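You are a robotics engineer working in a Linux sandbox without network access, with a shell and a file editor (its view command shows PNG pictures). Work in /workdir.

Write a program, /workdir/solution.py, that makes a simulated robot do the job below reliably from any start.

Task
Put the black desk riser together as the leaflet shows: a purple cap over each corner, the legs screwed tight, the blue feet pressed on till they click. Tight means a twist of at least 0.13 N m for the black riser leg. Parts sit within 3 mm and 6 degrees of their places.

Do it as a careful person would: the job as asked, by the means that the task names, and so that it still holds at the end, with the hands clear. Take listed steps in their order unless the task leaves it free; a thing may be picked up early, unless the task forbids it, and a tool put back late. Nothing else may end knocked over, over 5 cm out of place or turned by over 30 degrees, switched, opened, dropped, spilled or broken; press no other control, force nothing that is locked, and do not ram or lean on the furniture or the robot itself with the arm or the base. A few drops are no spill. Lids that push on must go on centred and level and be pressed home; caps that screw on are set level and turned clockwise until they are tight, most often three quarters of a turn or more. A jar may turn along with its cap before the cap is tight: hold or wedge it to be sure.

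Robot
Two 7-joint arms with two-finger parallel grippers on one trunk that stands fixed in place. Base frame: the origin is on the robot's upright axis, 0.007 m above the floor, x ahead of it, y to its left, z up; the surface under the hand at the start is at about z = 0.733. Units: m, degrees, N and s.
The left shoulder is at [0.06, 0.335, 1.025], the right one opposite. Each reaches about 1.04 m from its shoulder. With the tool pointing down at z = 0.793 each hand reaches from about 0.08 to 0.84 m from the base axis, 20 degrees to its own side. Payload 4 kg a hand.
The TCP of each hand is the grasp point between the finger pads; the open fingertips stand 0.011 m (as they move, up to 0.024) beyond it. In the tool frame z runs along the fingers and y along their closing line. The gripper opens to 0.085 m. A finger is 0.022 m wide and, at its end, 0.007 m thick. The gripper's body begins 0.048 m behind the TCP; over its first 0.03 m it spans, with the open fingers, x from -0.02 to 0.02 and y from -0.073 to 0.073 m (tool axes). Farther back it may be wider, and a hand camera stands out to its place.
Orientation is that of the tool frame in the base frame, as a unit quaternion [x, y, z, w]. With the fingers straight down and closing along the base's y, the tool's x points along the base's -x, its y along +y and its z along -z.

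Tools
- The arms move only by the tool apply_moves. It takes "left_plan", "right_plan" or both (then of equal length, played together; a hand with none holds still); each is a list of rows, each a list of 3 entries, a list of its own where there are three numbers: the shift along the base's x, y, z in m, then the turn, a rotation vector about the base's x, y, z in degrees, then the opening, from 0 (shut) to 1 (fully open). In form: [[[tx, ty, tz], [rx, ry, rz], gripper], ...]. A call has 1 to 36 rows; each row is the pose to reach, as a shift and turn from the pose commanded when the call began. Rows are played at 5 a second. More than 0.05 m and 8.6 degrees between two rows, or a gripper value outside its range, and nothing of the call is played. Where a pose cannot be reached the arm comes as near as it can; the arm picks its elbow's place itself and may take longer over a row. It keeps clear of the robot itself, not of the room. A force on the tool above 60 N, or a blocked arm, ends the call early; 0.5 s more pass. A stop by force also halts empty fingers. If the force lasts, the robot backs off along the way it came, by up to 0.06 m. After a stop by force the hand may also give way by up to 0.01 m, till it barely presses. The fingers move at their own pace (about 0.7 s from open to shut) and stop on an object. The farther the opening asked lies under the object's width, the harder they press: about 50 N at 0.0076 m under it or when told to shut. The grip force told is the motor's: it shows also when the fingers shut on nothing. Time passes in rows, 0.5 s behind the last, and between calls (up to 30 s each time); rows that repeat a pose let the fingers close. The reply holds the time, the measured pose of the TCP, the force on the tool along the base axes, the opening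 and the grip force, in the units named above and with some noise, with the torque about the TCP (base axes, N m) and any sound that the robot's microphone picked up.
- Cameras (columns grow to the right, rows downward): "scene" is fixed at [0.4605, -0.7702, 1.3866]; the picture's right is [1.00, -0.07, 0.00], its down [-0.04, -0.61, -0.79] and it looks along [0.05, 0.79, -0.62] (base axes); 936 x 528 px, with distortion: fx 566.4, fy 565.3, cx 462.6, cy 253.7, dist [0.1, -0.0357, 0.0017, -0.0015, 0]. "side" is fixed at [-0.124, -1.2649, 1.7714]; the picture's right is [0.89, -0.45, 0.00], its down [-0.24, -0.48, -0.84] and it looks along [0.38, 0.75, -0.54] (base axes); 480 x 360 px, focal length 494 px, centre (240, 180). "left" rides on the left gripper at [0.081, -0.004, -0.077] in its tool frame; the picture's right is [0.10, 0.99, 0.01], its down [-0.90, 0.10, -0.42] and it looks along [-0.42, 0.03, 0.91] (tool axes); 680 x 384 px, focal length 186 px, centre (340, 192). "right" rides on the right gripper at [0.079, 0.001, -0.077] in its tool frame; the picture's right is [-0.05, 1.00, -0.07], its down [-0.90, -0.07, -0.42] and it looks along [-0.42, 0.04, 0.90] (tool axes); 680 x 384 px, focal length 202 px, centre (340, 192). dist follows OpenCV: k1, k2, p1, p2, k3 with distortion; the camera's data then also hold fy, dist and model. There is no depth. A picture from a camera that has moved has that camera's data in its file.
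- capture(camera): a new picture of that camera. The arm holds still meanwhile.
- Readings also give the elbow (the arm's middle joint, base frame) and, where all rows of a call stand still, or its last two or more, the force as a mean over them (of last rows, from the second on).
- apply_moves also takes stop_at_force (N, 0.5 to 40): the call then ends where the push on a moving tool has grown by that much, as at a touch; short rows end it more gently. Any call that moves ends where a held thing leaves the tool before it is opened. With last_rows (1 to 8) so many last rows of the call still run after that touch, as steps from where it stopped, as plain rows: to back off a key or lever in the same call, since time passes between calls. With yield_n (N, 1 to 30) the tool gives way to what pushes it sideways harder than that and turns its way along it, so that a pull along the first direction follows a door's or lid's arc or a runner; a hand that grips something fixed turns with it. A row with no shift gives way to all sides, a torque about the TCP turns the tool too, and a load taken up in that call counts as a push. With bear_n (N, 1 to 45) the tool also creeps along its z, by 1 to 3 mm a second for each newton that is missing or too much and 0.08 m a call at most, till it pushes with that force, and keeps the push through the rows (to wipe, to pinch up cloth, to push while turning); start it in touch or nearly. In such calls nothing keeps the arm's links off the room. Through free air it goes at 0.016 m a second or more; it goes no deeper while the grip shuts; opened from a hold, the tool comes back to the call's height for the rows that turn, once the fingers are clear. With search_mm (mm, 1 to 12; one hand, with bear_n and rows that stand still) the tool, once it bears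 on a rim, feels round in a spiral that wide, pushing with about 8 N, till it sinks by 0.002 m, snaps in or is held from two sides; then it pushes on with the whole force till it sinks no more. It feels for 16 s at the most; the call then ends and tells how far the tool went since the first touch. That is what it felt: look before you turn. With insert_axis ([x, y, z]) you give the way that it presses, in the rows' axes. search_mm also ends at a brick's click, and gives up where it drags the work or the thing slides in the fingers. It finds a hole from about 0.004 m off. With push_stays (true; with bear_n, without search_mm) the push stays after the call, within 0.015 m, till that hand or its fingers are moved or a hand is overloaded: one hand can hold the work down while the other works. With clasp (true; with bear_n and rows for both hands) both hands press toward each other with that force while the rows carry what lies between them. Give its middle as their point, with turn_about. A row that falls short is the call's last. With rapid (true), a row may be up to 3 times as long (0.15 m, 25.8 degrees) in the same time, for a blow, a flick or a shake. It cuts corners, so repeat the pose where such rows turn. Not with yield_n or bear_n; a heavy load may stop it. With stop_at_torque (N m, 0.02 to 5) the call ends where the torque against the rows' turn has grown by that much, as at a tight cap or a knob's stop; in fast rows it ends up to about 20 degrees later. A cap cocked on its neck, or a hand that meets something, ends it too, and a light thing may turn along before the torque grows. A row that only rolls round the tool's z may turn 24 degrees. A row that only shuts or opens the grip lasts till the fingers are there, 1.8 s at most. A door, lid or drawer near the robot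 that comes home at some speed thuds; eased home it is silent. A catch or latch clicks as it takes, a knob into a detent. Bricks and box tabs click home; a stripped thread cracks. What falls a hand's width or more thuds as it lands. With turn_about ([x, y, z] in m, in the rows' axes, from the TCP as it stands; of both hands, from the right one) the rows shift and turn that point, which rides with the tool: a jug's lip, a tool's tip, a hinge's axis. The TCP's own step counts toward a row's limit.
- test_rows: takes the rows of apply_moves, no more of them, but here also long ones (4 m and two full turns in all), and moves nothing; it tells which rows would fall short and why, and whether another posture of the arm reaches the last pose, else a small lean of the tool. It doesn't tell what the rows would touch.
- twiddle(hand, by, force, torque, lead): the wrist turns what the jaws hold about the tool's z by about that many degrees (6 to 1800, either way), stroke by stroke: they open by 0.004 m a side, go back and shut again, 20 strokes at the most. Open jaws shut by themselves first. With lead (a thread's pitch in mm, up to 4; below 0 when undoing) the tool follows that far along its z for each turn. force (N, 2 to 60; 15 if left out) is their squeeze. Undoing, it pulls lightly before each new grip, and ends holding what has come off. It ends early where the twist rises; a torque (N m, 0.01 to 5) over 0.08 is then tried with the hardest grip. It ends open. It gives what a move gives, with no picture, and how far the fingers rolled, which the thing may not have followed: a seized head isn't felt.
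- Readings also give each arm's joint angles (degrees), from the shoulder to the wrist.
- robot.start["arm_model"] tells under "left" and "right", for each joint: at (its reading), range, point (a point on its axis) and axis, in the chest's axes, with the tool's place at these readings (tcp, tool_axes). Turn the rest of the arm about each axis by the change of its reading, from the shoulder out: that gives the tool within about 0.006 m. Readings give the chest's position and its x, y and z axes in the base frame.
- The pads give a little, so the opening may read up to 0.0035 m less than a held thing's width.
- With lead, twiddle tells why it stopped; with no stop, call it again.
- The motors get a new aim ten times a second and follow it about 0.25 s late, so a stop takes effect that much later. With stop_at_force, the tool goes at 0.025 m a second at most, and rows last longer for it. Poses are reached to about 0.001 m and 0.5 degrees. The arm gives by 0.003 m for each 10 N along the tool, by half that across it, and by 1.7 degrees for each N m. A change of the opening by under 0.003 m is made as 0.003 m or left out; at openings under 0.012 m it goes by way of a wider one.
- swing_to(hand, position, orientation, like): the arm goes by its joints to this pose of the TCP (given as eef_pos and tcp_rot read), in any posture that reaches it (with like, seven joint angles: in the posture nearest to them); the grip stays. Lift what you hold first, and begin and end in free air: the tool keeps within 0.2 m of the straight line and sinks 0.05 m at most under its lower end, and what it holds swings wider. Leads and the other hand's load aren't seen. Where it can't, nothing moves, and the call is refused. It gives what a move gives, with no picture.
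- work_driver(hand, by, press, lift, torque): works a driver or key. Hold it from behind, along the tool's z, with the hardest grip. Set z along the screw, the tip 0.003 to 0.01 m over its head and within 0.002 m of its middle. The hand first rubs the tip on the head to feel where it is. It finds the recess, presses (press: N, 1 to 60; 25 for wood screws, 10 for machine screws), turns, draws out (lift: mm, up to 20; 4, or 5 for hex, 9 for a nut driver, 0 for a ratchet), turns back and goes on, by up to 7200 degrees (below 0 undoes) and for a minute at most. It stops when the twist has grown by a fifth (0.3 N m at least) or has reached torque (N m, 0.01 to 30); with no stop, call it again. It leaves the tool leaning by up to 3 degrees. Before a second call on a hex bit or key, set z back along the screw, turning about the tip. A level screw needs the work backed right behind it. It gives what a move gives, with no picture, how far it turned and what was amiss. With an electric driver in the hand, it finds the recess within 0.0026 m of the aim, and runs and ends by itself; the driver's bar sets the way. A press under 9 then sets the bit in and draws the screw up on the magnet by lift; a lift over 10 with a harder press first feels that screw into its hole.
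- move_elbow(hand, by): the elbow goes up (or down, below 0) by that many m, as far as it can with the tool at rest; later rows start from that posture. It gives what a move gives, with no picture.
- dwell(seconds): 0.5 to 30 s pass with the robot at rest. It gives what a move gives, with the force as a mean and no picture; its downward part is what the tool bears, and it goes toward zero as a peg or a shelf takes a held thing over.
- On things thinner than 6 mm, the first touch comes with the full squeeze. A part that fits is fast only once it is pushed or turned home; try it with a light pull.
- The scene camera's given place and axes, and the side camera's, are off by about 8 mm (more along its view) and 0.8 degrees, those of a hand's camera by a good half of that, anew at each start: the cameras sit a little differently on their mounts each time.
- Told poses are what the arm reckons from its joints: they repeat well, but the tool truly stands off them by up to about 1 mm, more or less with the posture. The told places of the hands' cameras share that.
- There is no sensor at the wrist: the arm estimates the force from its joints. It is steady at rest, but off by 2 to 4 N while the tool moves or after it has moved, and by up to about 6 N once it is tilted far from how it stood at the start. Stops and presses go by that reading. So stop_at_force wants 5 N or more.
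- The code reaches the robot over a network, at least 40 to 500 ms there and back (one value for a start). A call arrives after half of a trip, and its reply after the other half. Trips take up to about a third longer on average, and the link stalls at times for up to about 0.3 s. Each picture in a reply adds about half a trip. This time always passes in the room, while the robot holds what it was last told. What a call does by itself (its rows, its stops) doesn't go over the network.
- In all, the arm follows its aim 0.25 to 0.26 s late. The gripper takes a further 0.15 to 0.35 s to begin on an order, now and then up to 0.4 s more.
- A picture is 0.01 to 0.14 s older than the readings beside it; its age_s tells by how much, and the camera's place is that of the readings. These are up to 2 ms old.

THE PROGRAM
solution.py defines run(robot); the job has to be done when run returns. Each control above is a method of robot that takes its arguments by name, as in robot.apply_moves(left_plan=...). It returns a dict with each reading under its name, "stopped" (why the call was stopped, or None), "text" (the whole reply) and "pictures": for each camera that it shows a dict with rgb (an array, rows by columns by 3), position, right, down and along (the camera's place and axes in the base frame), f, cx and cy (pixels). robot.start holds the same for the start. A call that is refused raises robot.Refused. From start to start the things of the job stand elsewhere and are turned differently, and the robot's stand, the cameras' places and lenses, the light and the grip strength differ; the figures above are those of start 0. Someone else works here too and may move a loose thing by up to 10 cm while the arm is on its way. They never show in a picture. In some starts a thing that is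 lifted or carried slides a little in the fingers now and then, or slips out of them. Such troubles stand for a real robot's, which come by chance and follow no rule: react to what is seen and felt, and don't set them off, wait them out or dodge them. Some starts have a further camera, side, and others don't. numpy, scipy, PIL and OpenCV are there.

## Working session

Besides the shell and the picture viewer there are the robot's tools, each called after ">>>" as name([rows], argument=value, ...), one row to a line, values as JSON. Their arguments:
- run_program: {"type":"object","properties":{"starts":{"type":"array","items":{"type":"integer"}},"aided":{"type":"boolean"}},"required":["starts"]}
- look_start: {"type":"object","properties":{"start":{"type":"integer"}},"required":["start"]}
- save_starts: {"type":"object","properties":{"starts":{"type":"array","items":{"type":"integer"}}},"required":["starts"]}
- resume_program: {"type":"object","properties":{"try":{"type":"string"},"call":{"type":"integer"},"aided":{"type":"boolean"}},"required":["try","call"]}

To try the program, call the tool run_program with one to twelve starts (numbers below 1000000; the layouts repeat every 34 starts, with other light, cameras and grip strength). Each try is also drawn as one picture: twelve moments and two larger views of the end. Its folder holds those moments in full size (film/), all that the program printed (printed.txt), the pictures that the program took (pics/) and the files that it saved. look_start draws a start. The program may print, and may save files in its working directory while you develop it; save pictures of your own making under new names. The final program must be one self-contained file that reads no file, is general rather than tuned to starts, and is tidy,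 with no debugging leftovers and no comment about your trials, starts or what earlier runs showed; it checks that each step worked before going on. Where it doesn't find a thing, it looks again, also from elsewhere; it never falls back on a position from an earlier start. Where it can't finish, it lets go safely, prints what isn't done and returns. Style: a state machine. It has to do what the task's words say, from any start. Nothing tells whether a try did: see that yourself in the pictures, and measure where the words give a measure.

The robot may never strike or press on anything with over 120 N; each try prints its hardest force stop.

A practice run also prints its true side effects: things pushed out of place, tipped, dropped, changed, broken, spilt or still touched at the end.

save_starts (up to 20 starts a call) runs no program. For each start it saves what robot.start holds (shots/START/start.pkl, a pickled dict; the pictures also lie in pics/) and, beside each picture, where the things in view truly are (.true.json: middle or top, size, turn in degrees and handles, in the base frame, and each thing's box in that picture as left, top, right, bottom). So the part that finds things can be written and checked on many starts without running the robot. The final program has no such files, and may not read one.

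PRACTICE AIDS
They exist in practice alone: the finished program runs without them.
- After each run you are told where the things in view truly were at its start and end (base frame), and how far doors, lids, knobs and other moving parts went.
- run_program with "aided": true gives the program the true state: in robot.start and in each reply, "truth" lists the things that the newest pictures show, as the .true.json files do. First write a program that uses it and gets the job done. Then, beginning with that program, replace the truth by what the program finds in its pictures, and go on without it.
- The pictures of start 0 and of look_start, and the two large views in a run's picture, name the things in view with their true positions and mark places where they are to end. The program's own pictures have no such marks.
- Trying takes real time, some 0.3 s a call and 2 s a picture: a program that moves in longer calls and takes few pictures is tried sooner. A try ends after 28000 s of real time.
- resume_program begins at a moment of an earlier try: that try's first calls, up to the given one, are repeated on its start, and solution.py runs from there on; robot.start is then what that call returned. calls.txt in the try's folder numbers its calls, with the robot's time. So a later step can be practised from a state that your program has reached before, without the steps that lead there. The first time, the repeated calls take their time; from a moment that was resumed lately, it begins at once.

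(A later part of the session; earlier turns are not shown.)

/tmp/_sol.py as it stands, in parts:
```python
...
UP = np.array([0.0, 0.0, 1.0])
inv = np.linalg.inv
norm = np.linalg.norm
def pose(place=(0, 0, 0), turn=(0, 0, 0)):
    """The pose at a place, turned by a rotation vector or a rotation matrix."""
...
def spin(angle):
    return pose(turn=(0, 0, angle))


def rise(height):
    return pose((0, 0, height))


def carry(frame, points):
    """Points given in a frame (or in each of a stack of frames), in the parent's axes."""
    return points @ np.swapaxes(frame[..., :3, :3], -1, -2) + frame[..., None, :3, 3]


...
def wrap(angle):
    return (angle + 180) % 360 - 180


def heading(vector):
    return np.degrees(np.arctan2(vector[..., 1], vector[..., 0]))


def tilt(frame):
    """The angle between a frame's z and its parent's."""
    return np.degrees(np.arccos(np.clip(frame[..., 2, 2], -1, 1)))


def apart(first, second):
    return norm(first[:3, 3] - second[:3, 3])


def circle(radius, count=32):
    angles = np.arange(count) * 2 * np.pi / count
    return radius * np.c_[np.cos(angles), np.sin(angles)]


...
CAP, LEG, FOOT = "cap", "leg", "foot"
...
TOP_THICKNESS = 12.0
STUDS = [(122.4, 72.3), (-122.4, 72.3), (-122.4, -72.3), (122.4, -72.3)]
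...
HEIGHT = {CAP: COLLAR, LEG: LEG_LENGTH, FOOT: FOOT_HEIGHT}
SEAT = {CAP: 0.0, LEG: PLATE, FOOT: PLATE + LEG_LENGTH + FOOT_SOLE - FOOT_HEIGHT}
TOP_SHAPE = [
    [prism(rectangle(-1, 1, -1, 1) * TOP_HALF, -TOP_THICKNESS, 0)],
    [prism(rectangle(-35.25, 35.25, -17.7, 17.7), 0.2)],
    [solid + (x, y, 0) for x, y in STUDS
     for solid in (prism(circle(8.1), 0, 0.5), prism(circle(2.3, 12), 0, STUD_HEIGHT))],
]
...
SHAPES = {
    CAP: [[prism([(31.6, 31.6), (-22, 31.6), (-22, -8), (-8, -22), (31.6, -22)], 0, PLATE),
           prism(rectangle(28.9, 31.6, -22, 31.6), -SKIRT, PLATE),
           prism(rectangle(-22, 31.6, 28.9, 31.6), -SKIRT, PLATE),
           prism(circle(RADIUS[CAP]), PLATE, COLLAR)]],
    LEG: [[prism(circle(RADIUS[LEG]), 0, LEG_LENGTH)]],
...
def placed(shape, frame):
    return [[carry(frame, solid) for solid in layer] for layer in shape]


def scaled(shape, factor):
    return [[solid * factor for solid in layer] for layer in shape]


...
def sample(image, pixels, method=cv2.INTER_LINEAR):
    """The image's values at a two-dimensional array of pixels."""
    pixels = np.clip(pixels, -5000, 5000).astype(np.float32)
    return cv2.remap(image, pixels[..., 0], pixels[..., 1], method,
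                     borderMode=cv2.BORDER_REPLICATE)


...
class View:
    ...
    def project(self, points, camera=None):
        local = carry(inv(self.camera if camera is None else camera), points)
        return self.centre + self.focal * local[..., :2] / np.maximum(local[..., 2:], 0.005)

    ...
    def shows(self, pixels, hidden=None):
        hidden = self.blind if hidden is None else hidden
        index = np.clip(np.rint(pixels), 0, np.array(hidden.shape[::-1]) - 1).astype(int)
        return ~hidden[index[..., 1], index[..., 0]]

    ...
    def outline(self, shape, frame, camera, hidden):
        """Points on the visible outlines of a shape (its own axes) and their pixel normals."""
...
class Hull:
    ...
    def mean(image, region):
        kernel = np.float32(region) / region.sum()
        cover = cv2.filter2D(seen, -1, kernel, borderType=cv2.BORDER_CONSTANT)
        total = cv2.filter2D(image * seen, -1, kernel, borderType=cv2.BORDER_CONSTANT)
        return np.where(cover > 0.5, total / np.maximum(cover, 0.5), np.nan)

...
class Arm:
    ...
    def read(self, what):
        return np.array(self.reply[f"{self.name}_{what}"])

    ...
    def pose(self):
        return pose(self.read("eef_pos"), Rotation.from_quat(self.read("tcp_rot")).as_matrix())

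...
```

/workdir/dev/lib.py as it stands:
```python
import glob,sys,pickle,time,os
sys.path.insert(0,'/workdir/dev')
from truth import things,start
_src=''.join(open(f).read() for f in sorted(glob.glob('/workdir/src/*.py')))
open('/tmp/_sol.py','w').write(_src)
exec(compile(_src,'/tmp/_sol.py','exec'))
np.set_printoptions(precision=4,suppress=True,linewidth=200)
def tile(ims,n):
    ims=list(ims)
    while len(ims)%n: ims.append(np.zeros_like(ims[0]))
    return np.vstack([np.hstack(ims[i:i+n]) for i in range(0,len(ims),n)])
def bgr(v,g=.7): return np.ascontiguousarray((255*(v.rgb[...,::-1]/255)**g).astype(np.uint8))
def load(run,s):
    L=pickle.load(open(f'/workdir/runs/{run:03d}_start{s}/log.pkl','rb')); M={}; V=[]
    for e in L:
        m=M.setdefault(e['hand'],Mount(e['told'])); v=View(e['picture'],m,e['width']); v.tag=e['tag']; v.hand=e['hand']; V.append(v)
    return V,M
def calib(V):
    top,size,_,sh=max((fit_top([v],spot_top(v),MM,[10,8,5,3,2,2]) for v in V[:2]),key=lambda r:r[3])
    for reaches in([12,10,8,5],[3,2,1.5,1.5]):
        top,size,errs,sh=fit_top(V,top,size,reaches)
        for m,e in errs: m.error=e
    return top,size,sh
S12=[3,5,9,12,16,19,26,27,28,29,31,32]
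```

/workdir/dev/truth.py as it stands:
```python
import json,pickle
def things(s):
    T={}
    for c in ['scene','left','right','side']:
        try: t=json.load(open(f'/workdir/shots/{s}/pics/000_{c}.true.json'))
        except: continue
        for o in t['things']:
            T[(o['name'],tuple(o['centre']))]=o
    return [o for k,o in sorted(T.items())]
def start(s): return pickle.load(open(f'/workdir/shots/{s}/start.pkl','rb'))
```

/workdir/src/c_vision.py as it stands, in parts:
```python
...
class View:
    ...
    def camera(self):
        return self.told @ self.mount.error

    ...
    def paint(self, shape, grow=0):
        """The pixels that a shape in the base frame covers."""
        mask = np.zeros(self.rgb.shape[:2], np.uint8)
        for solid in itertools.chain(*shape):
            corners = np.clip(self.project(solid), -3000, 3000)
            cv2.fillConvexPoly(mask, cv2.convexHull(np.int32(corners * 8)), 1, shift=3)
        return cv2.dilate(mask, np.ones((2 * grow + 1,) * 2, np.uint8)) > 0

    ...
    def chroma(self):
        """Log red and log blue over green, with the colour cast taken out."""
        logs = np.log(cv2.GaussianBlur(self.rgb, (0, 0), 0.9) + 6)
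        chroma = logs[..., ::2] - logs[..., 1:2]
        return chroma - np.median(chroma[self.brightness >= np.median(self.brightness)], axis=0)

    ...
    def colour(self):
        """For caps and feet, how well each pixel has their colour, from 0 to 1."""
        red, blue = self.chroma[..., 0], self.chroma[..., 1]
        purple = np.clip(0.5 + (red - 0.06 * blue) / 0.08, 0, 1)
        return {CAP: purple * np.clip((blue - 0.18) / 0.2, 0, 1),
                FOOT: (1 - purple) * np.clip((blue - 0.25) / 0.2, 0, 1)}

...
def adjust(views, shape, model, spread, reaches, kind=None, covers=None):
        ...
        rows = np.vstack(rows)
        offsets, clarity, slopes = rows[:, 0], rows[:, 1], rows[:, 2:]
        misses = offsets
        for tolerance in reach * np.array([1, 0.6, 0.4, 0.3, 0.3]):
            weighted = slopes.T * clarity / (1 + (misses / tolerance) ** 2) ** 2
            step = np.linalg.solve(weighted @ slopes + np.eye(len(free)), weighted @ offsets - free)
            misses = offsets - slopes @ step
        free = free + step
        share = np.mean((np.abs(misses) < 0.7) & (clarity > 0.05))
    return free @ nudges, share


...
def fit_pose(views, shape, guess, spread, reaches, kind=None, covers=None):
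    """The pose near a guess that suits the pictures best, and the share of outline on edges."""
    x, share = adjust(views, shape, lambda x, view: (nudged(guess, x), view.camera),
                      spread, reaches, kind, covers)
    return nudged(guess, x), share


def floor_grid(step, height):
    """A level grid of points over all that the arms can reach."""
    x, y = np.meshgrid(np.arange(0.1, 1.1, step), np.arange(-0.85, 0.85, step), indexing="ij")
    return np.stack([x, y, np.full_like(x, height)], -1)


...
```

View /tmp/a.png

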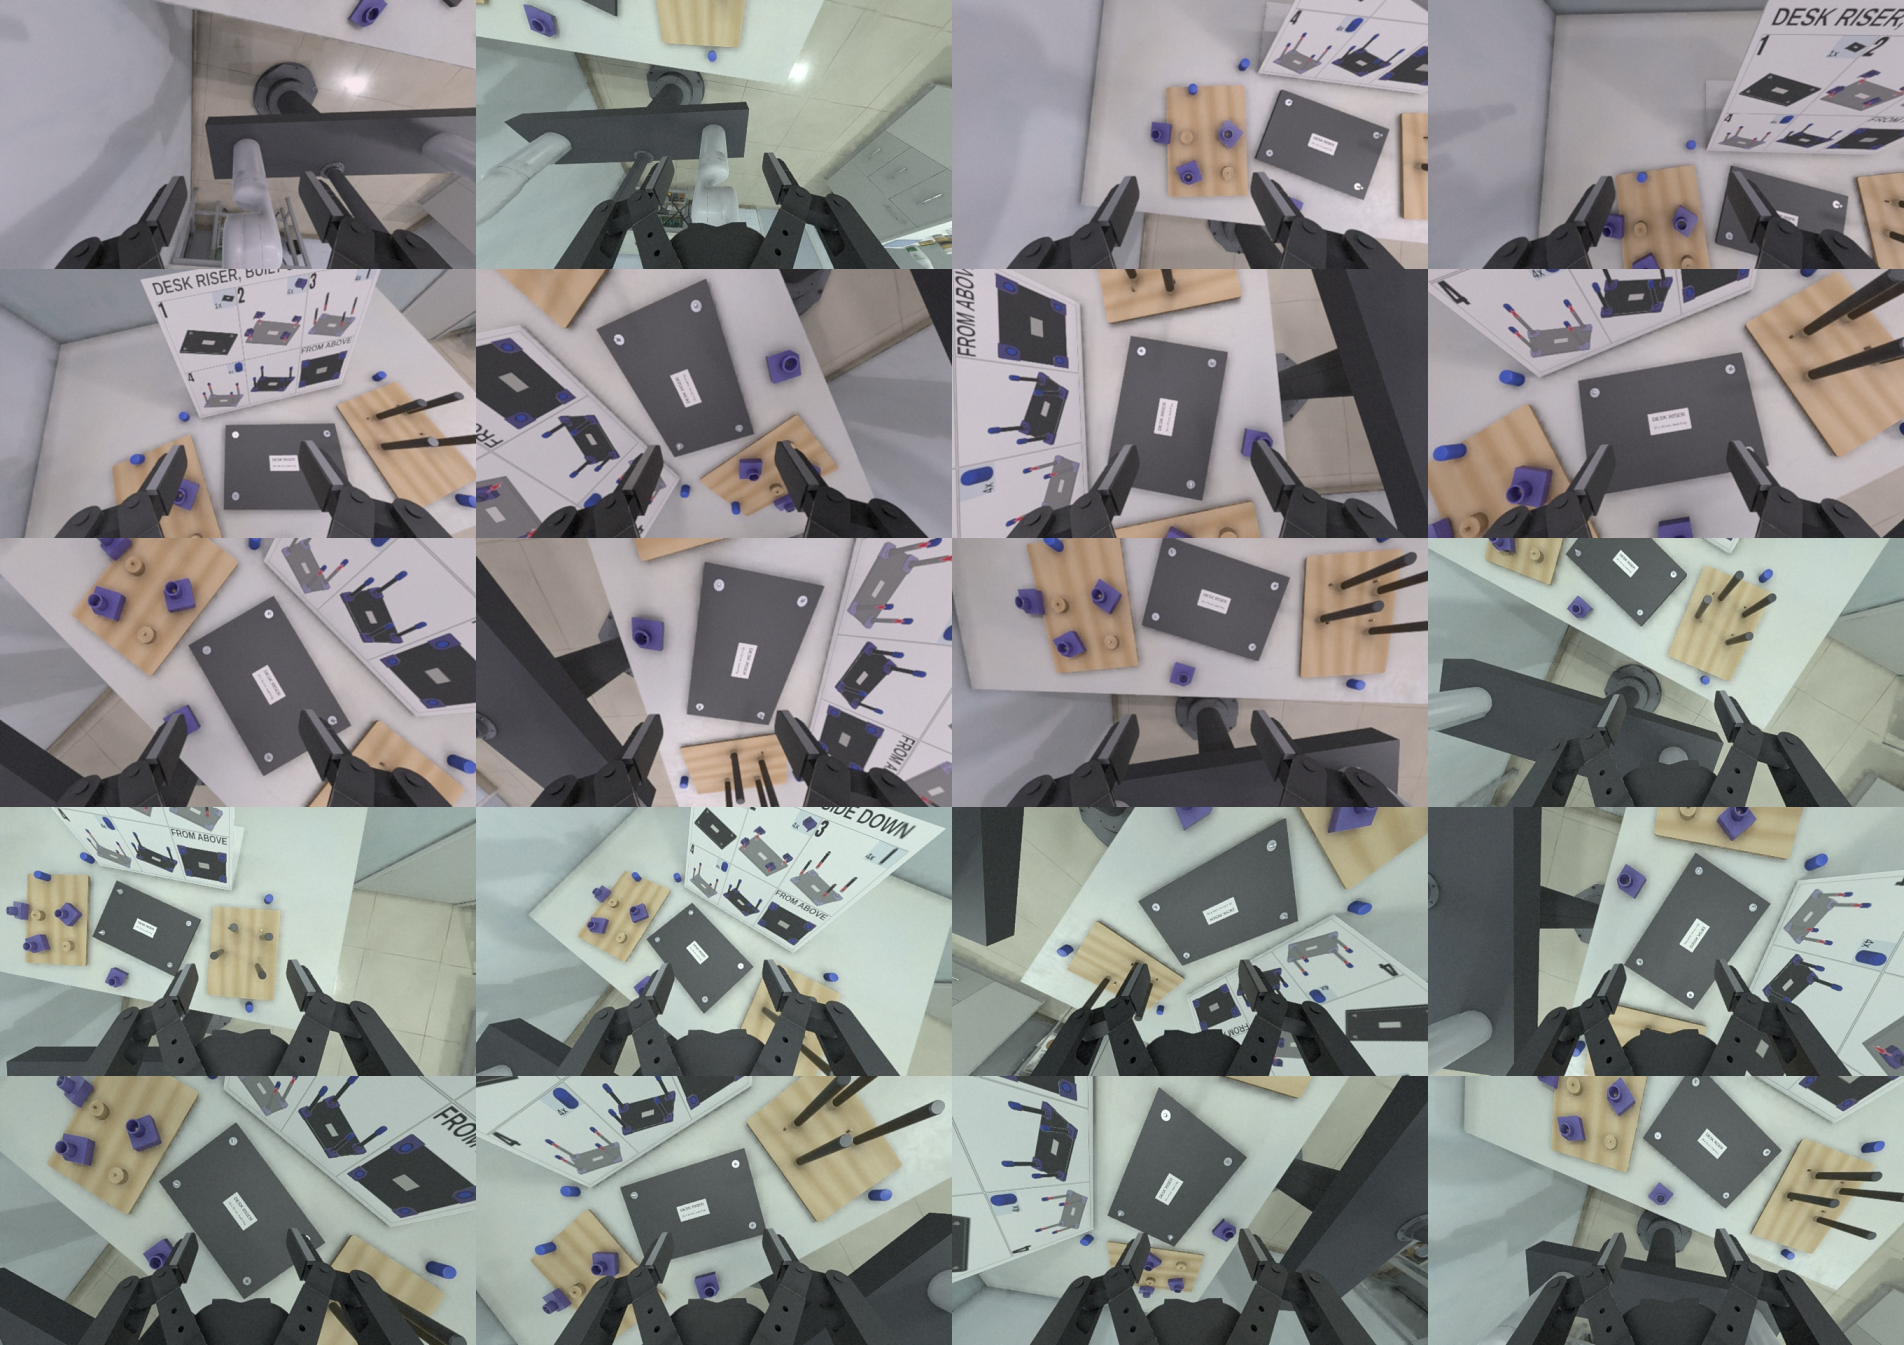

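```bash
cd /workdir && cat >> dev/lib.py <<'E'
def survey12(s):
    V,M=load(12,s); top,size,err=pickle.load(open('/workdir/dev/calib12.pkl','rb'))[s]
    for h in M: M[h].error=err[h]
    return [v for v in V if v.tag!='home'],top,size
E
cat > /tmp/t3.py <<'E'
exec(open('/workdir/dev/lib.py').read())
for s in range(34):
    for o in things(s):
        if 'leaf' in o['name']:
            T=[o for o in things(s) if 'top' in o['name']][0]
            d=carry(inv(pose(T['centre'],(0,0,T['yaw']))),np.array([o['centre']]))[0]
            print(s,o['size'],o.get('tilt'),d.round(3),o['yaw']-T['yaw'])
ims=[]
for s in (3,5,9,16):
    V,top,size=survey12(s); o=[o for o in things(s) if 'leaf' in o['name']][0]
    B=pose((*o['centre'][:2],top[2,3]-12*size),(0,0,o['yaw'])); best=[]
    x,z=np.meshgrid(np.arange(-.2,.2,.003),np.arange(.02,.28,.003))
    for lean in range(20,40,2):
      for y in np.arange(-.11,-.06,.003):
        F=B@pose((0,y,0),(-lean,0,0)); G=carry(F,np.stack([x,0*x,z],-1)); A=[]
        for v in V:
            px=v.project(G); a=sample(v.brightness,px); a=a-cv2.GaussianBlur(a,(0,0),4); A.append(a*v.shows(px))
        A=np.array(A); best.append(((A.sum(0)**2-(A*A).sum(0)).mean(),lean,y))
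    _,lean,y=max(best); print(max(best))
    F=B@pose((0,y,0),(-lean,0,0)); x,z=np.meshgrid(np.arange(-.25,.25,.001),np.arange(.35,-.05,-.001)); G=carry(F,np.stack([x,0*x,z],-1))
    ims.append(sample(bgr(V[4]),V[4].project(G)))
cv2.imwrite('/tmp/a.png',tile(ims,2))
E
python3 /tmp/t3.py
```

```text
1 [0.42, 0.193, 0.265] 0 [-0.023  0.28   0.122] 0.0
3 [0.42, 0.193, 0.265] 0 [0.009 0.26  0.121] 3.0
4 [0.42, 0.193, 0.265] 0 [-0.017  0.292  0.122] 24.0
5 [0.42, 0.193, 0.265] 0 [-0.058  0.305  0.121] 7.0
6 [0.42, 0.193, 0.265] 0 [0.046 0.259 0.122] -10.0
9 [0.42, 0.193, 0.265] 0 [-0.033  0.258  0.122] 13.0
10 [0.42, 0.193, 0.265] 0 [0.    0.28  0.121] -4.0
11 [0.42, 0.193, 0.265] 0 [-0.017  0.301  0.121] 2.0
14 [0.42, 0.193, 0.265] 0 [-0.007  0.299  0.121] -2.0
15 [0.42, 0.193, 0.265] 0 [0.061 0.254 0.121] -15.0
16 [0.42, 0.193, 0.265] 0 [0.062 0.246 0.121] -12.0
20 [0.42, 0.193, 0.265] 0 [-0.025  0.318  0.121] -1.0
22 [0.42, 0.193, 0.265] 0 [-0.016  0.28   0.121] 4.0
(np.float32(7.707764), 28, np.float64(-0.09499999999999999))
(np.float32(5.261133), 30, np.float64(-0.10099999999999999))
(np.float32(7.3473306), 28, np.float64(-0.09799999999999999))
(np.float32(9.089693), 30, np.float64(-0.09799999999999999))
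```

View /tmp/a.png

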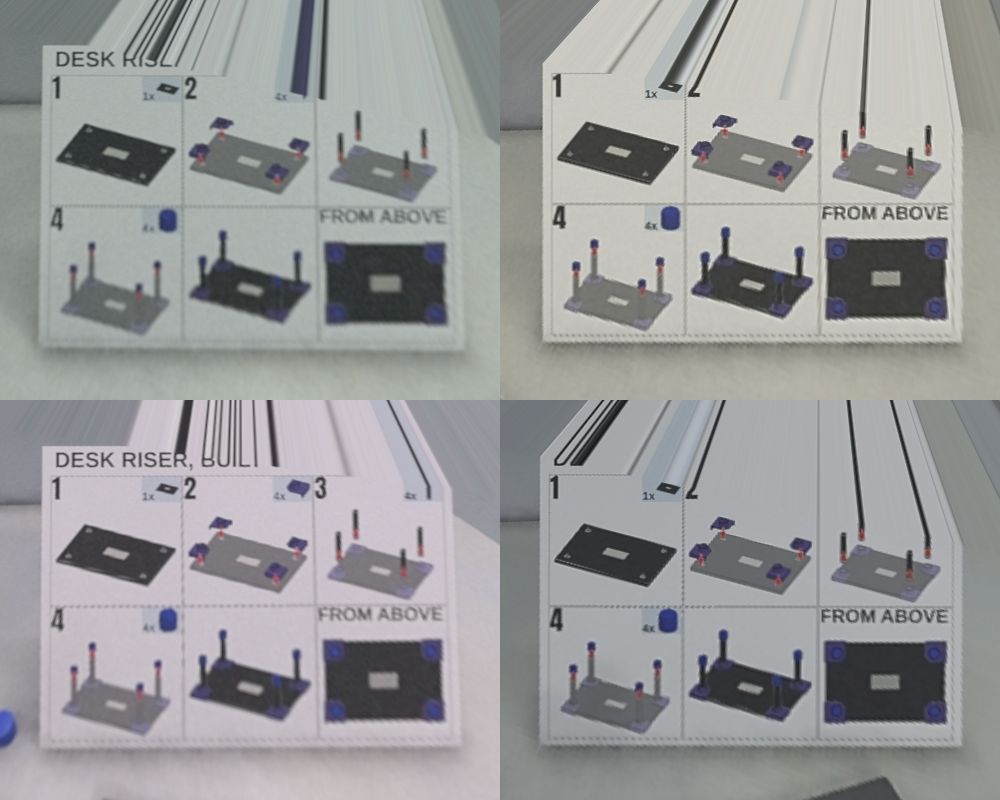

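```bash
cd /workdir && python3 - <<'E'
import re
s=open('src/c_vision.py').read()
s=s.replace('''        """For caps and feet, how well each pixel has their colour, from 0 to 1."""
        red, blue = self.chroma[..., 0], self.chroma[..., 1]
        purple = np.clip(0.5 + (red - 0.06 * blue) / 0.08, 0, 1)
        return {CAP: purple * np.clip((blue - 0.18) / 0.2, 0, 1),
''','''        """For each kind of part, how well each pixel has its colour, from 0 to 1."""
        red, blue = self.chroma[..., 0], self.chroma[..., 1]
        purple = np.clip(0.5 + (red - 0.06 * blue) / 0.08, 0, 1)
        dark = np.float32(np.percentile(self.brightness, 80)) - self.brightness
        return {CAP: purple * np.clip((blue - 0.18) / 0.2, 0, 1),
                LEG: np.clip((dark - 0.45) / 0.4, 0, 1) * np.clip((0.4 - blue) / 0.2, 0, 1),
''')
s=s.replace('''        share = np.mean((np.abs(misses) < 0.7) & (clarity > 0.05))''','''        share = np.mean(np.exp(-misses ** 2) * (clarity > 0.05))''')
open('src/c_vision.py','w').write(s)
E
cat > src/e_world.py <<'E'
# --------------------------------------------------------------------------------- the workplace

LEAFLET_WIDTH, LEAFLET_HEIGHT, LEAFLET_LEAN = 0.42, 0.305, 30


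@dataclass(eq=False)
class Part:
    """A loose part."""
    kind: str
    pose: np.ndarray
    quality: float = 1.0
    failures: int = 0
    blocked: list = field(default_factory=list)


def peaks(score, grid, least, spacing, count):
    """The places in a grid where a score is highest, some way apart."""
    score, found = score.copy(), []
    while len(found) < count and score.max() > least:
        found.append(grid[np.unravel_index(score.argmax(), score.shape)])
        score[norm(grid - found[-1], axis=-1) < spacing] = 0
    return found


class World:
    """What is known of the top, the parts and the leaflet."""

    def __init__(self, top, size):
        self.top, self.size = top, size
        self.table = top[2, 3] - TOP_THICKNESS * size
        self.shapes = {kind: scaled(shape, size) for kind, shape in SHAPES.items()}
        self.mounted = [[] for _ in STUDS]
        self.loose = []
        self.leaflet = None

    def seat(self, corner, kind, top=None):
        """The pose of a part that is mounted at a corner."""
        place = np.r_[STUDS[corner], SEAT[kind]] * self.size
        return (self.top if top is None else top) @ pose(place, (0, 0, 90 * corner))

    def riser_shape(self):
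        """The top with all that is mounted on it, in its own axes."""
        shape = scaled(TOP_SHAPE, self.size)
        for kind in (CAP, LEG, FOOT):
            for corner, kinds in enumerate(self.mounted):
                if kind in kinds:
                    shape += placed(self.shapes[kind], self.seat(corner, kind, pose()))
        return shape

    def middle(self, kind, frame):
        """The middle of a part's bulk."""
        inside = (4.8, 4.8, 0) if kind == CAP else (0, 0, HEIGHT[kind] / 2)
        return (frame @ pose(np.array(inside) * self.size))[:3, 3]

    def find_leaflet(self, views):
        """Finds the leaning sheet behind the top as the plane on which the pictures agree."""
        step = 0.006
        x, z = np.meshgrid(np.arange(-0.4, 0.4, step), np.arange(0.03, 0.25, step))
        sheet, options = np.stack([x, 0 * x, z], -1), []
        foot_of_top = self.top @ rise(-TOP_THICKNESS * self.size)
        soft = [cv2.GaussianBlur(view.brightness, (0, 0), 1.5) for view in views]
        for angle, gap in itertools.product(range(-36, 37, 3), np.arange(0.11, 0.31, 0.007)):
            frame = foot_of_top @ spin(angle) @ pose((0, gap, 0), (-LEAFLET_LEAN, 0, 0))
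            prints = []
            for view, image in zip(views, soft):
                pixels = view.project(sheet, inv(frame) @ view.camera)
                patch = sample(image, pixels)
                detail = np.clip(patch - cv2.blur(patch, (7, 7)), -0.15, 0.15)
                prints.append(detail * view.shows(pixels))
            accord = (np.sum(prints, 0) ** 2 - np.sum(np.square(prints), 0)).sum(0)
            total = np.convolve(accord, np.hanning(LEAFLET_WIDTH // step) ** 0.2, "same")
            options.append((total.max(), frame @ pose((x[0, total.argmax()], 0, 0))))
        self.leaflet = max(options, key=lambda option: option[0])[1]

    def leaflet_points(self, step):
        x, z = np.meshgrid(np.linspace(-0.52, 0.52, int(LEAFLET_WIDTH / step) + 2) * LEAFLET_WIDTH,
                           np.linspace(0, LEAFLET_HEIGHT, int(LEAFLET_HEIGHT / step) + 2))
        return carry(self.leaflet, np.c_[x.ravel(), 0 * x.ravel(), z.ravel()])

    def votes(self, views, kind, grid, heights):
        """How well the pictures agree that a kind's colour fills the space over each place."""
        total = count = 0
        for view in views:
            hidden = view.blind
            if kind == LEG:
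                hidden = hidden | view.paint(placed(self.riser_shape(), self.top), 1)
            for height in heights:
                pixels = view.project(grid + height * UP)
                seen = view.shows(pixels, hidden)
                total, count = total + sample(view.colour[kind], pixels) * seen, count + seen
        return np.float32(total / np.maximum(count, 2 * len(heights)))

    def find_parts(self, views, kind):
        """All loose parts of a kind that the pictures show, the clearest first."""
        grid = floor_grid(0.004, self.table)
        heights = {CAP: [0.018], FOOT: [0.018], LEG: [0.025, 0.05, 0.075, 0.1]}[kind]
        score = self.votes(views, kind, grid, heights)
        score = cv2.GaussianBlur(score, (0, 0), 3 if kind == CAP else 1)
        for corner, kinds in enumerate(self.mounted):
            if kind in kinds:
                offset = grid - self.middle(kind, self.seat(corner, kind))
                score[norm(offset[..., :2], axis=-1) < (0.04 if kind == CAP else 0.02)] = 0
        places = peaks(score, grid, 0.45, 0.045 if kind == CAP else 0.022, 8)
        found = [self.recognise(views, kind, place + np.mean(heights) * UP) for place in places]
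        return sorted(found, key=lambda part: -part.quality)

    def postures(self, kind, middle):
        """The ways in which a part may rest with its middle at a place."""
        turns = [pose()]
        if kind == CAP:
            turns = [spin(yaw) for yaw in range(0, 360, 30)]
        if kind == FOOT:
            turns += [spin(yaw) @ pose(turn=(0, -90, 0)) for yaw in range(0, 180, 30)]
        return [pose(middle - self.middle(kind, turn)) @ turn for turn in turns]

    def refine(self, views, kind, guess, rough=True):
        """The part whose pose near a guess suits the pictures best."""
        shape, spread = self.shapes[kind], [0.005] * 3 + [8] * 3
        if rough:
            guess, _ = fit_pose(views, shape, guess, [0.01] * 3 + [1, 1, 8], [8, 5], kind)
            guess, _ = fit_pose(views, shape, guess, spread, [4, 3], kind)
        found, share = fit_pose(views, shape, guess, spread, [2, 1.5, 1.5])
        inside = np.concatenate([view.colour[kind][view.paint(placed(shape, found)) & ~view.blind]
                                 for view in views])
        return Part(kind, found, share * min(1, inside.sum() / (0.6 * len(inside) + 1)))

    def recognise(self, views, kind, middle):
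        """The part that suits the pictures best among all that may rest at a place."""
        views = [view for view in views if view.shows(view.project(middle[None]))[0]]
        views = sorted(views, key=lambda view: norm(view.camera[:3, 3] - middle))[:4]
        if len(views) < 2:
            return Part(kind, pose(middle), 0)
        return max((self.refine(views, kind, guess) for guess in self.postures(kind, middle)),
                   key=lambda part: part.quality)


E
cat >> dev/lib.py <<'E'
NAME={CAP:'purple corner cap',LEG:'black riser leg',FOOT:'blue foot'}
def cmp(W,p,TH):
    c=(p.pose@pose(np.array((4.8,4.8,3) if p.kind==CAP else (0,0,HEIGHT[p.kind]/2))*W.size))[:3,3]
    o=min((o for o in TH if o['name']==NAME[p.kind]),key=lambda o:norm(c-o['centre'])); e=(c-o['centre'])*1000
    if norm(e)>20: return 'X q%.2f'%p.quality
    return 'q%.2f e%.1f t%d/%s'%(p.quality,norm(e),round(tilt(p.pose)),o.get('tilt'))+(' y%d'%round(wrap(heading(p.pose[:3,0])-o['yaw'])) if p.kind==CAP else '')
E
cat > /tmp/t4.py <<'E'
exec(open('/workdir/dev/lib.py').read())
for s in S12:
    V,top,size=survey12(s); W=World(top,size); TH=things(s); t=time.time(); W.find_leaflet(V)
    o=[o for o in TH if 'leaf' in o['name']]
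    print(s,'leaflet',round(time.time()-t,1),[(carry(inv(pose(o['centre'],(0,0,o['yaw']))),W.leaflet[None,:3,3]).round(3),round(heading(W.leaflet[:3,0])-o['yaw'])) for o in o] or (inv(top)@W.leaflet)[:3,3])
    for k in (CAP,LEG,FOOT):
        t=time.time(); P=W.find_parts(V,k); print('  ',k,round(time.time()-t,1),' | '.join(cmp(W,p,TH) for p in P))
E
python3 /tmp/t4.py
```

```text
3 leaflet 4.8 [(array([[ 0.01 , -0.1  , -0.133]]), 0)]
   cap 2.1 q0.86 e0.8 t9/10 y0 | q0.85 e1.1 t13/14 y0 | q0.85 e1.1 t1/0 y1 | q0.79 e1.7 t11/10 y0
   leg 1.0 X q0.39 | X q0.39 | X q0.38 | X q0.38 | X q0.35 | X q0.35 | X q0.31 | X q0.31
   foot 1.2 q0.90 e0.7 t5/0 | q0.90 e0.7 t5/0 | q0.86 e1.9 t8/0 | q0.86 e1.9 t8/0 | q0.79 e1.3 t9/0 | q0.77 e1.4 t14/0 | q0.63 e3.0 t87/0 | X q0.22
5 leaflet 4.5 [(array([[ 0.019, -0.101, -0.133]]), -1)]
   cap 1.9 q0.89 e1.0 t12/12 y0 | q0.88 e0.8 t24/24 y1 | q0.82 e2.4 t10/10 y-1 | q0.75 e0.8 t1/0 y0
   leg 0.6 X q0.35 | X q0.33 | X q0.33 | X q0.32 | X q0.30 | X q0.30 | X q0.29 | X q0.28
   foot 1.0 q0.94 e1.1 t2/0 | q0.90 e1.9 t3/0 | q0.86 e0.6 t2/0 | q0.85 e0.7 t2/0 | q0.83 e3.2 t11/0 | q0.83 e0.8 t2/0 | q0.61 e10.2 t5/0
9 leaflet 4.3 [(array([[ 0.003, -0.101, -0.133]]), -1)]
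   cap 2.0 q0.93 e0.3 t0/0 y0 | q0.92 e1.0 t15/14 y0 | q0.91 e0.7 t0/0 y0 | q0.90 e1.0 t1/0 y0
   leg 0.6 X q0.36 | X q0.35 | X q0.32 | X q0.31 | X q0.27 | X q0.25 | X q0.25 | X q0.23
   foot 1.2 q0.95 e0.9 t5/0 | q0.95 e0.9 t6/0 | q0.93 e1.4 t6/0 | q0.92 e1.0 t7/0 | q0.92 e1.3 t8/0 | q0.89 e0.7 t7/0 | q0.89 e0.8 t7/0 | q0.87 e1.5 t5/0
12 leaflet 4.5 [ 0.0186  0.1639 -0.0116]
   cap 1.9 q0.87 e1.7 t0/0 y0 | q0.82 e1.5 t2/0 y0 | q0.82 e0.9 t2/4 y0 | q0.69 e2.2 t21/30 y1
   leg 0.6 X q0.29 | X q0.28 | X q0.27 | X q0.26 | X q0.26 | X q0.23 | X q0.23 | X q0.00
   foot 1.4 q0.95 e2.3 t2/0 | q0.94 e2.4 t3/0 | q0.91 e1.0 t6/0 | q0.88 e1.6 t9/0 | q0.88 e3.6 t9/0 | q0.88 e3.7 t9/0 | q0.79 e2.0 t6/0 | X q0.32
16 leaflet 4.6 [(array([[ 0.022, -0.101, -0.132]]), 0)]
   cap 1.9 q0.89 e0.4 t0/0 y0 | q0.87 e0.6 t0/0 y0 | q0.86 e0.6 t12/12 y1 | q0.85 e1.0 t2/0 y1
   leg 0.6 X q0.07 | X q0.06 | X q0.04 | X q0.04 | X q0.03 | X q0.03 | X q0.03 | X q0.00
   foot 0.9 q0.95 e1.1 t3/0 | q0.95 e1.1 t86/88 | q0.95 e1.1 t86/88 | q0.94 e1.0 t5/0 | q0.93 e1.0 t3/0 | q0.47 e1.2 t3/0
19 leaflet 4.5 [ 0.0751  0.1565 -0.0112]
   cap 2.0 q0.88 e1.6 t0/0 y1 | q0.81 e0.8 t2/0 y0 | q0.81 e1.0 t1/0 y-1 | q0.72 e0.5 t1/0 y1
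   leg 0.7 X q0.15 | X q0.12 | X q0.12 | X q0.10 | X q0.09 | X q0.09 | X q0.08 | X q0.08
   foot 1.3 q0.93 e1.2 t3/0 | q0.93 e1.2 t3/0 | q0.92 e1.2 t3/0 | q0.90 e3.3 t6/0 | q0.85 e3.0 t3/0 | q0.76 e0.8 t4/0 | X q0.17 | X q0.12
26 leaflet 4.6 [ 0.0228  0.2142 -0.0124]
   cap 1.9 q0.92 e0.8 t9/9 y0 | q0.90 e1.3 t1/1 y0 | q0.88 e1.3 t3/0 y0 | q0.83 e0.4 t9/10 y0
   leg 0.6 X q0.07 | X q0.07 | X q0.05 | X q0.03 | X q0.03 | X q0.03 | X q0.03 | X q0.00
   foot 1.2 q0.93 e2.4 t5/0 | q0.93 e2.5 t5/0 | q0.87 e1.1 t6/0 | q0.87 e1.1 t6/0 | q0.86 e3.7 t15/0 | q0.86 e3.8 t15/0 | q0.77 e0.9 t6/0 | X q0.16
27 leaflet 4.5 [ 0.032   0.243  -0.0128]
   cap 1.9 q0.90 e0.7 t10/11 y0 | q0.89 e0.4 t10/10 y0 | q0.89 e0.8 t15/15 y0 | q0.87 e0.6 t1/0 y0
   leg 0.8 X q0.07 | X q0.04 | X q0.04 | X q0.02 | X q0.00 | X q0.00 | X q0.00 | X q0.00
   foot 1.3 q0.92 e1.1 t3/0 | q0.92 e0.7 t3/0 | q0.90 e1.6 t6/0 | q0.90 e1.7 t6/0 | q0.90 e2.0 t10/0 | q0.90 e1.1 t2/0 | q0.87 e1.0 t3/0 | X q0.22
28 leaflet 4.6 [ 0.014   0.2288 -0.0125]
   cap 1.8 q0.90 e1.0 t10/9 y0 | q0.89 e1.3 t30/29 y0 | q0.88 e1.6 t1/0 y1 | q0.82 e1.1 t8/9 y-1
   leg 0.6 X q0.29 | X q0.26 | X q0.25 | X q0.24 | X q0.23 | X q0.22 | X q0.19 | X q0.19
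   foot 1.2 q0.90 e2.1 t92/90 | q0.90 e3.4 t12/0 | q0.89 e3.5 t14/0 | q0.88 e3.6 t15/0 | q0.76 e1.7 t2/0 | q0.76 e1.6 t2/0 | q0.57 e2.2 t89/0 | X q0.15
29 leaflet 4.3 [ 0.0261  0.2286 -0.0125]
   cap 2.0 q0.90 e1.2 t0/0 y0 | q0.88 e1.2 t21/21 y1 | q0.87 e1.5 t0/0 y0 | q0.79 e1.2 t1/0 y0
   leg 0.7 X q0.38 | X q0.38 | X q0.35 | X q0.35 | X q0.31 | X q0.30 | X q0.27 | X q0.23
   foot 1.0 q0.93 e2.3 t4/0 | q0.93 e2.6 t7/0 | q0.92 e2.9 t4/0 | q0.82 e4.7 t11/0 | X q0.23 | X q0.12
31 leaflet 4.5 [ 0.0321  0.2338 -0.0118]
   cap 2.0 q0.92 e1.3 t1/1 y0 | q0.89 e0.4 t6/9 y0 | q0.86 e0.7 t0/0 y0 | q0.80 e3.7 t16/23 y2
   leg 0.6 X q0.09 | X q0.08 | X q0.08 | X q0.07 | X q0.07 | X q0.06 | X q0.05 | X q0.01
   foot 0.7 q0.97 e1.3 t5/0 | q0.95 e2.2 t4/0 | q0.89 e1.7 t94/90 | q0.89 e1.7 t94/90
32 leaflet 4.5 [ 0.0534  0.2161 -0.0118]
   cap 1.9 q0.86 e0.6 t7/10 y1 | q0.85 e1.4 t2/0 y0 | q0.85 e1.7 t0/0 y0 | q0.82 e2.1 t16/15 y0
   leg 0.7 X q0.49 | X q0.38 | X q0.35 | X q0.34 | X q0.34 | X q0.33 | X q0.24 | X q0.00
   foot 1.1 q0.93 e2.1 t3/0 | q0.93 e1.3 t5/0 | q0.91 e2.5 t4/0 | q0.86 e3.0 t4/0 | q0.85 e1.9 t85/88 | X q0.22 | X q0.15
```

```bash
cd /workdir && python3 - <<'E'
s=open('src/e_world.py').read()
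s=s.replace('''        score = cv2.GaussianBlur(score, (0, 0), 3 if kind == CAP else 1)
''','''        score = (cv2.GaussianBlur(score, (0, 0), 3 if kind == CAP else 1.5)
                 - cv2.GaussianBlur(score, (0, 0), 15 if kind == CAP else 7))
''')
s=s.replace('''        places = peaks(score, grid, 0.45, 0.045 if kind == CAP else 0.022, 8)
        found = [self.recognise(views, kind, place + np.mean(heights) * UP) for place in places]
        return sorted(found, key=lambda part: -part.quality)
''','''        places = peaks(score, grid, 0.2, 0.045 if kind == CAP else 0.022, 12)
        found = [self.recognise(views, kind, place + np.mean(heights) * UP) for place in places]
        parts = []
        for part in sorted(found, key=lambda part: -part.quality):
            middle = self.middle(kind, part.pose)
            if all(norm(middle - self.middle(kind, other.pose)) > 0.016 for other in parts):
                parts.append(part)
        return parts
''')
open('src/e_world.py','w').write(s)
E
cat >> dev/lib.py <<'E'
def overlay(v,shape,frame,box=240,z=None,covers=None):
    pts,n=v.outline(shape,frame,v.camera,v.blind if covers is None else v.blind|v.paint(covers,2)); al=v.project(carry(frame,np.vstack(list(itertools.chain(*shape)))))
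    al=np.clip(al,0,[680,384]); c=(al.min(0)+al.max(0))/2; z=z or box/(1.5*max((al.max(0)-al.min(0)).max(),8))
    A=np.array([[z,0,box/2-z*c[0]],[0,z,box/2-z*c[1]]]); im=cv2.warpAffine(bgr(v),A,(box,box),flags=cv2.INTER_CUBIC)
    if len(pts):
        for a in v.project(carry(frame,pts))*z+A[:,2]: cv2.circle(im,tuple(a.round().astype(int).tolist()),1 if z>2 else 0,(0,255,0),-1)
    return im
E
cat > /tmp/t5.py <<'E'
exec(open('/workdir/dev/lib.py').read())
ims=[]
for s in S12:
    V,top,size=survey12(s); W=World(top,size); TH=things(s)
    print(s,round(size*1000,3),[(np.array([o for o in TH if o['name']==NAME[k] and o['tilt']<2][0]['size'])/size).round(1) for k in (LEG,FOOT)])
    for k in (LEG,FOOT):
        t=time.time(); P=W.find_parts(V,k); print('  ',k,round(time.time()-t,1),' | '.join(cmp(W,p,TH) for p in P[:5]))
        if s in(26,28,29):
          for p in P[:4 if k==FOOT else 2]:
            m=W.middle(k,p.pose); vs=sorted([v for v in V if v.shows(v.project(m[None]))[0]],key=lambda v:norm(v.camera[:3,3]-m))[:4]
            ims+=[overlay(v,W.shapes[k],p.pose,160) for v in vs]
cv2.imwrite('/tmp/a.png',tile(ims,12))
E
python3 /tmp/t5.py
```

```text
3 1.002 [array([ 19. ,  19. , 115.8]), array([25.9, 25.9, 24. ])]
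   leg 1.3 q0.79 e1.4 t1/0 | q0.79 e4.9 t0/0 | X q0.73 | q0.71 e1.5 t1/0 | q0.67 e2.2 t1/0
   foot 1.7 q0.90 e0.7 t5/0 | q0.86 e1.9 t8/0 | q0.80 e2.1 t9/0 | q0.77 e1.4 t14/0 | X q0.22
5 0.986 [array([ 19.3,  19.3, 115.6]), array([25.4, 25.4, 24.3])]
   leg 1.1 q0.90 e0.6 t1/0 | q0.90 e1.5 t1/0 | q0.85 e11.0 t0/0 | q0.75 e12.3 t0/0 | X q0.38
   foot 1.5 q0.94 e1.1 t2/0 | q0.90 e1.9 t4/0 | q0.83 e0.7 t2/0 | q0.83 e3.2 t11/0 | X q0.16
9 0.955 [array([ 18.8,  18.8, 115.1]), array([26.2, 26.2, 24.1])]
   leg 1.1 q0.89 e1.5 t0/0 | q0.85 e1.3 t0/0 | q0.78 e11.1 t1/0 | q0.71 e0.9 t1/0 | X q0.31
   foot 1.6 q0.95 e0.9 t5/0 | q0.93 e1.4 t6/0 | q0.92 e1.0 t7/0 | q0.89 e0.7 t7/0 | X q0.29
12 0.968 [array([ 18.6,  18.6, 114.7]), array([25.8, 25.8, 23.8])]
   leg 1.2 q0.89 e1.4 t1/0 | q0.85 e0.9 t1/0 | q0.69 e1.2 t1/0 | q0.68 e1.7 t0/0 | X q0.38
   foot 1.4 q0.95 e2.3 t2/0 | q0.91 e1.0 t6/0 | q0.88 e1.6 t9/0 | q0.88 e3.6 t9/0 | X q0.32
16 1.007 [array([ 18.9,  18.9, 115.2]), array([25.8, 25.8, 23.8])]
   leg 1.2 q0.88 e0.8 t1/0 | q0.86 e0.7 t1/0 | q0.84 e1.2 t1/0 | q0.78 e1.4 t1/0 | X q0.62
   foot 1.4 q0.95 e1.1 t3/0 | q0.95 e1.1 t86/88 | q0.94 e1.0 t5/0 | q0.47 e6.1 t103/0 | X q0.12
19 0.931 [array([ 19.3,  19.3, 115. ]), array([25.8, 25.8, 23.6])]
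   leg 1.2 q0.85 e1.1 t0/0 | q0.83 e2.2 t1/0 | q0.76 e2.1 t1/0 | q0.75 e1.0 t1/0 | X q0.32
   foot 1.2 q0.93 e1.2 t3/0 | q0.92 e1.2 t3/0 | q0.90 e3.3 t6/0 | q0.85 e2.9 t3/0 | X q0.17
26 1.03 [array([ 19.4,  19.4, 115.5]), array([25.2, 25.2, 24.3])]
   leg 1.1 q0.82 e1.7 t1/0 | q0.81 e12.0 t1/0 | q0.77 e1.7 t1/0 | q0.68 e3.5 t1/0 | X q0.29
   foot 1.5 q0.93 e2.4 t5/0 | q0.87 e1.1 t6/0 | q0.86 e3.7 t15/0 | q0.77 e0.9 t6/0 | X q0.48
27 1.063 [array([ 18.8,  18.8, 115.7]), array([25.4, 25.4, 24.5])]
   leg 1.1 q0.88 e1.6 t1/0 | q0.87 e10.9 t1/0 | q0.85 e1.9 t1/0 | q0.84 e11.1 t0/0 | X q0.21
   foot 1.6 q0.93 e0.9 t3/0 | q0.92 e0.7 t3/0 | q0.90 e1.7 t6/0 | q0.89 e2.2 t11/0 | X q0.22
28 1.04 [array([ 19.2,  19.2, 115.4]), array([26., 26., 24.])]
   leg 1.2 q0.86 e2.2 t1/0 | q0.86 e9.9 t0/0 | q0.81 e2.2 t1/0 | q0.78 e14.4 t1/0 | q0.54 e2.8 t1/0
   foot 1.4 q0.90 e2.1 t92/90 | q0.90 e3.4 t12/0 | q0.89 e3.5 t14/0 | q0.76 e1.7 t2/0 | X q0.16
29 1.041 [array([ 19.2,  19.2, 115.2]), array([25.9, 25.9, 24. ])]
   leg 1.1 q0.81 e10.6 t0/0 | q0.80 e2.2 t1/0 | q0.78 e1.7 t0/0 | q0.78 e8.6 t3/0 | q0.75 e2.4 t1/0
   foot 1.4 q0.95 e2.7 t5/0 | q0.93 e2.6 t7/0 | q0.92 e2.9 t4/0 | q0.82 e4.7 t11/0 | X q0.23
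31 0.987 [array([ 19.2,  19.2, 115.5]), array([25.3, 25.3, 24.3])]
   leg 1.1 q0.86 e4.4 t2/0 | q0.85 e1.9 t1/0 | q0.82 e3.6 t1/0 | q0.80 e10.4 t1/0 | X q0.33
   foot 1.1 q0.97 e1.3 t5/0 | q0.95 e2.2 t4/0 | q0.89 e1.7 t94/90 | q0.27 e4.1 t7/0 | X q0.15
32 0.985 [array([ 19.3,  19.3, 115.7]), array([25.4, 25.4, 24.4])]
   leg 1.2 q0.90 e3.3 t1/0 | q0.88 e2.1 t1/0 | q0.88 e2.4 t1/0 | q0.87 e2.2 t0/0 | X q0.37
   foot 1.2 q0.93 e2.1 t3/0 | q0.93 e1.3 t5/0 | q0.86 e3.0 t4/0 | q0.85 e1.9 t85/88 | X q0.22
```

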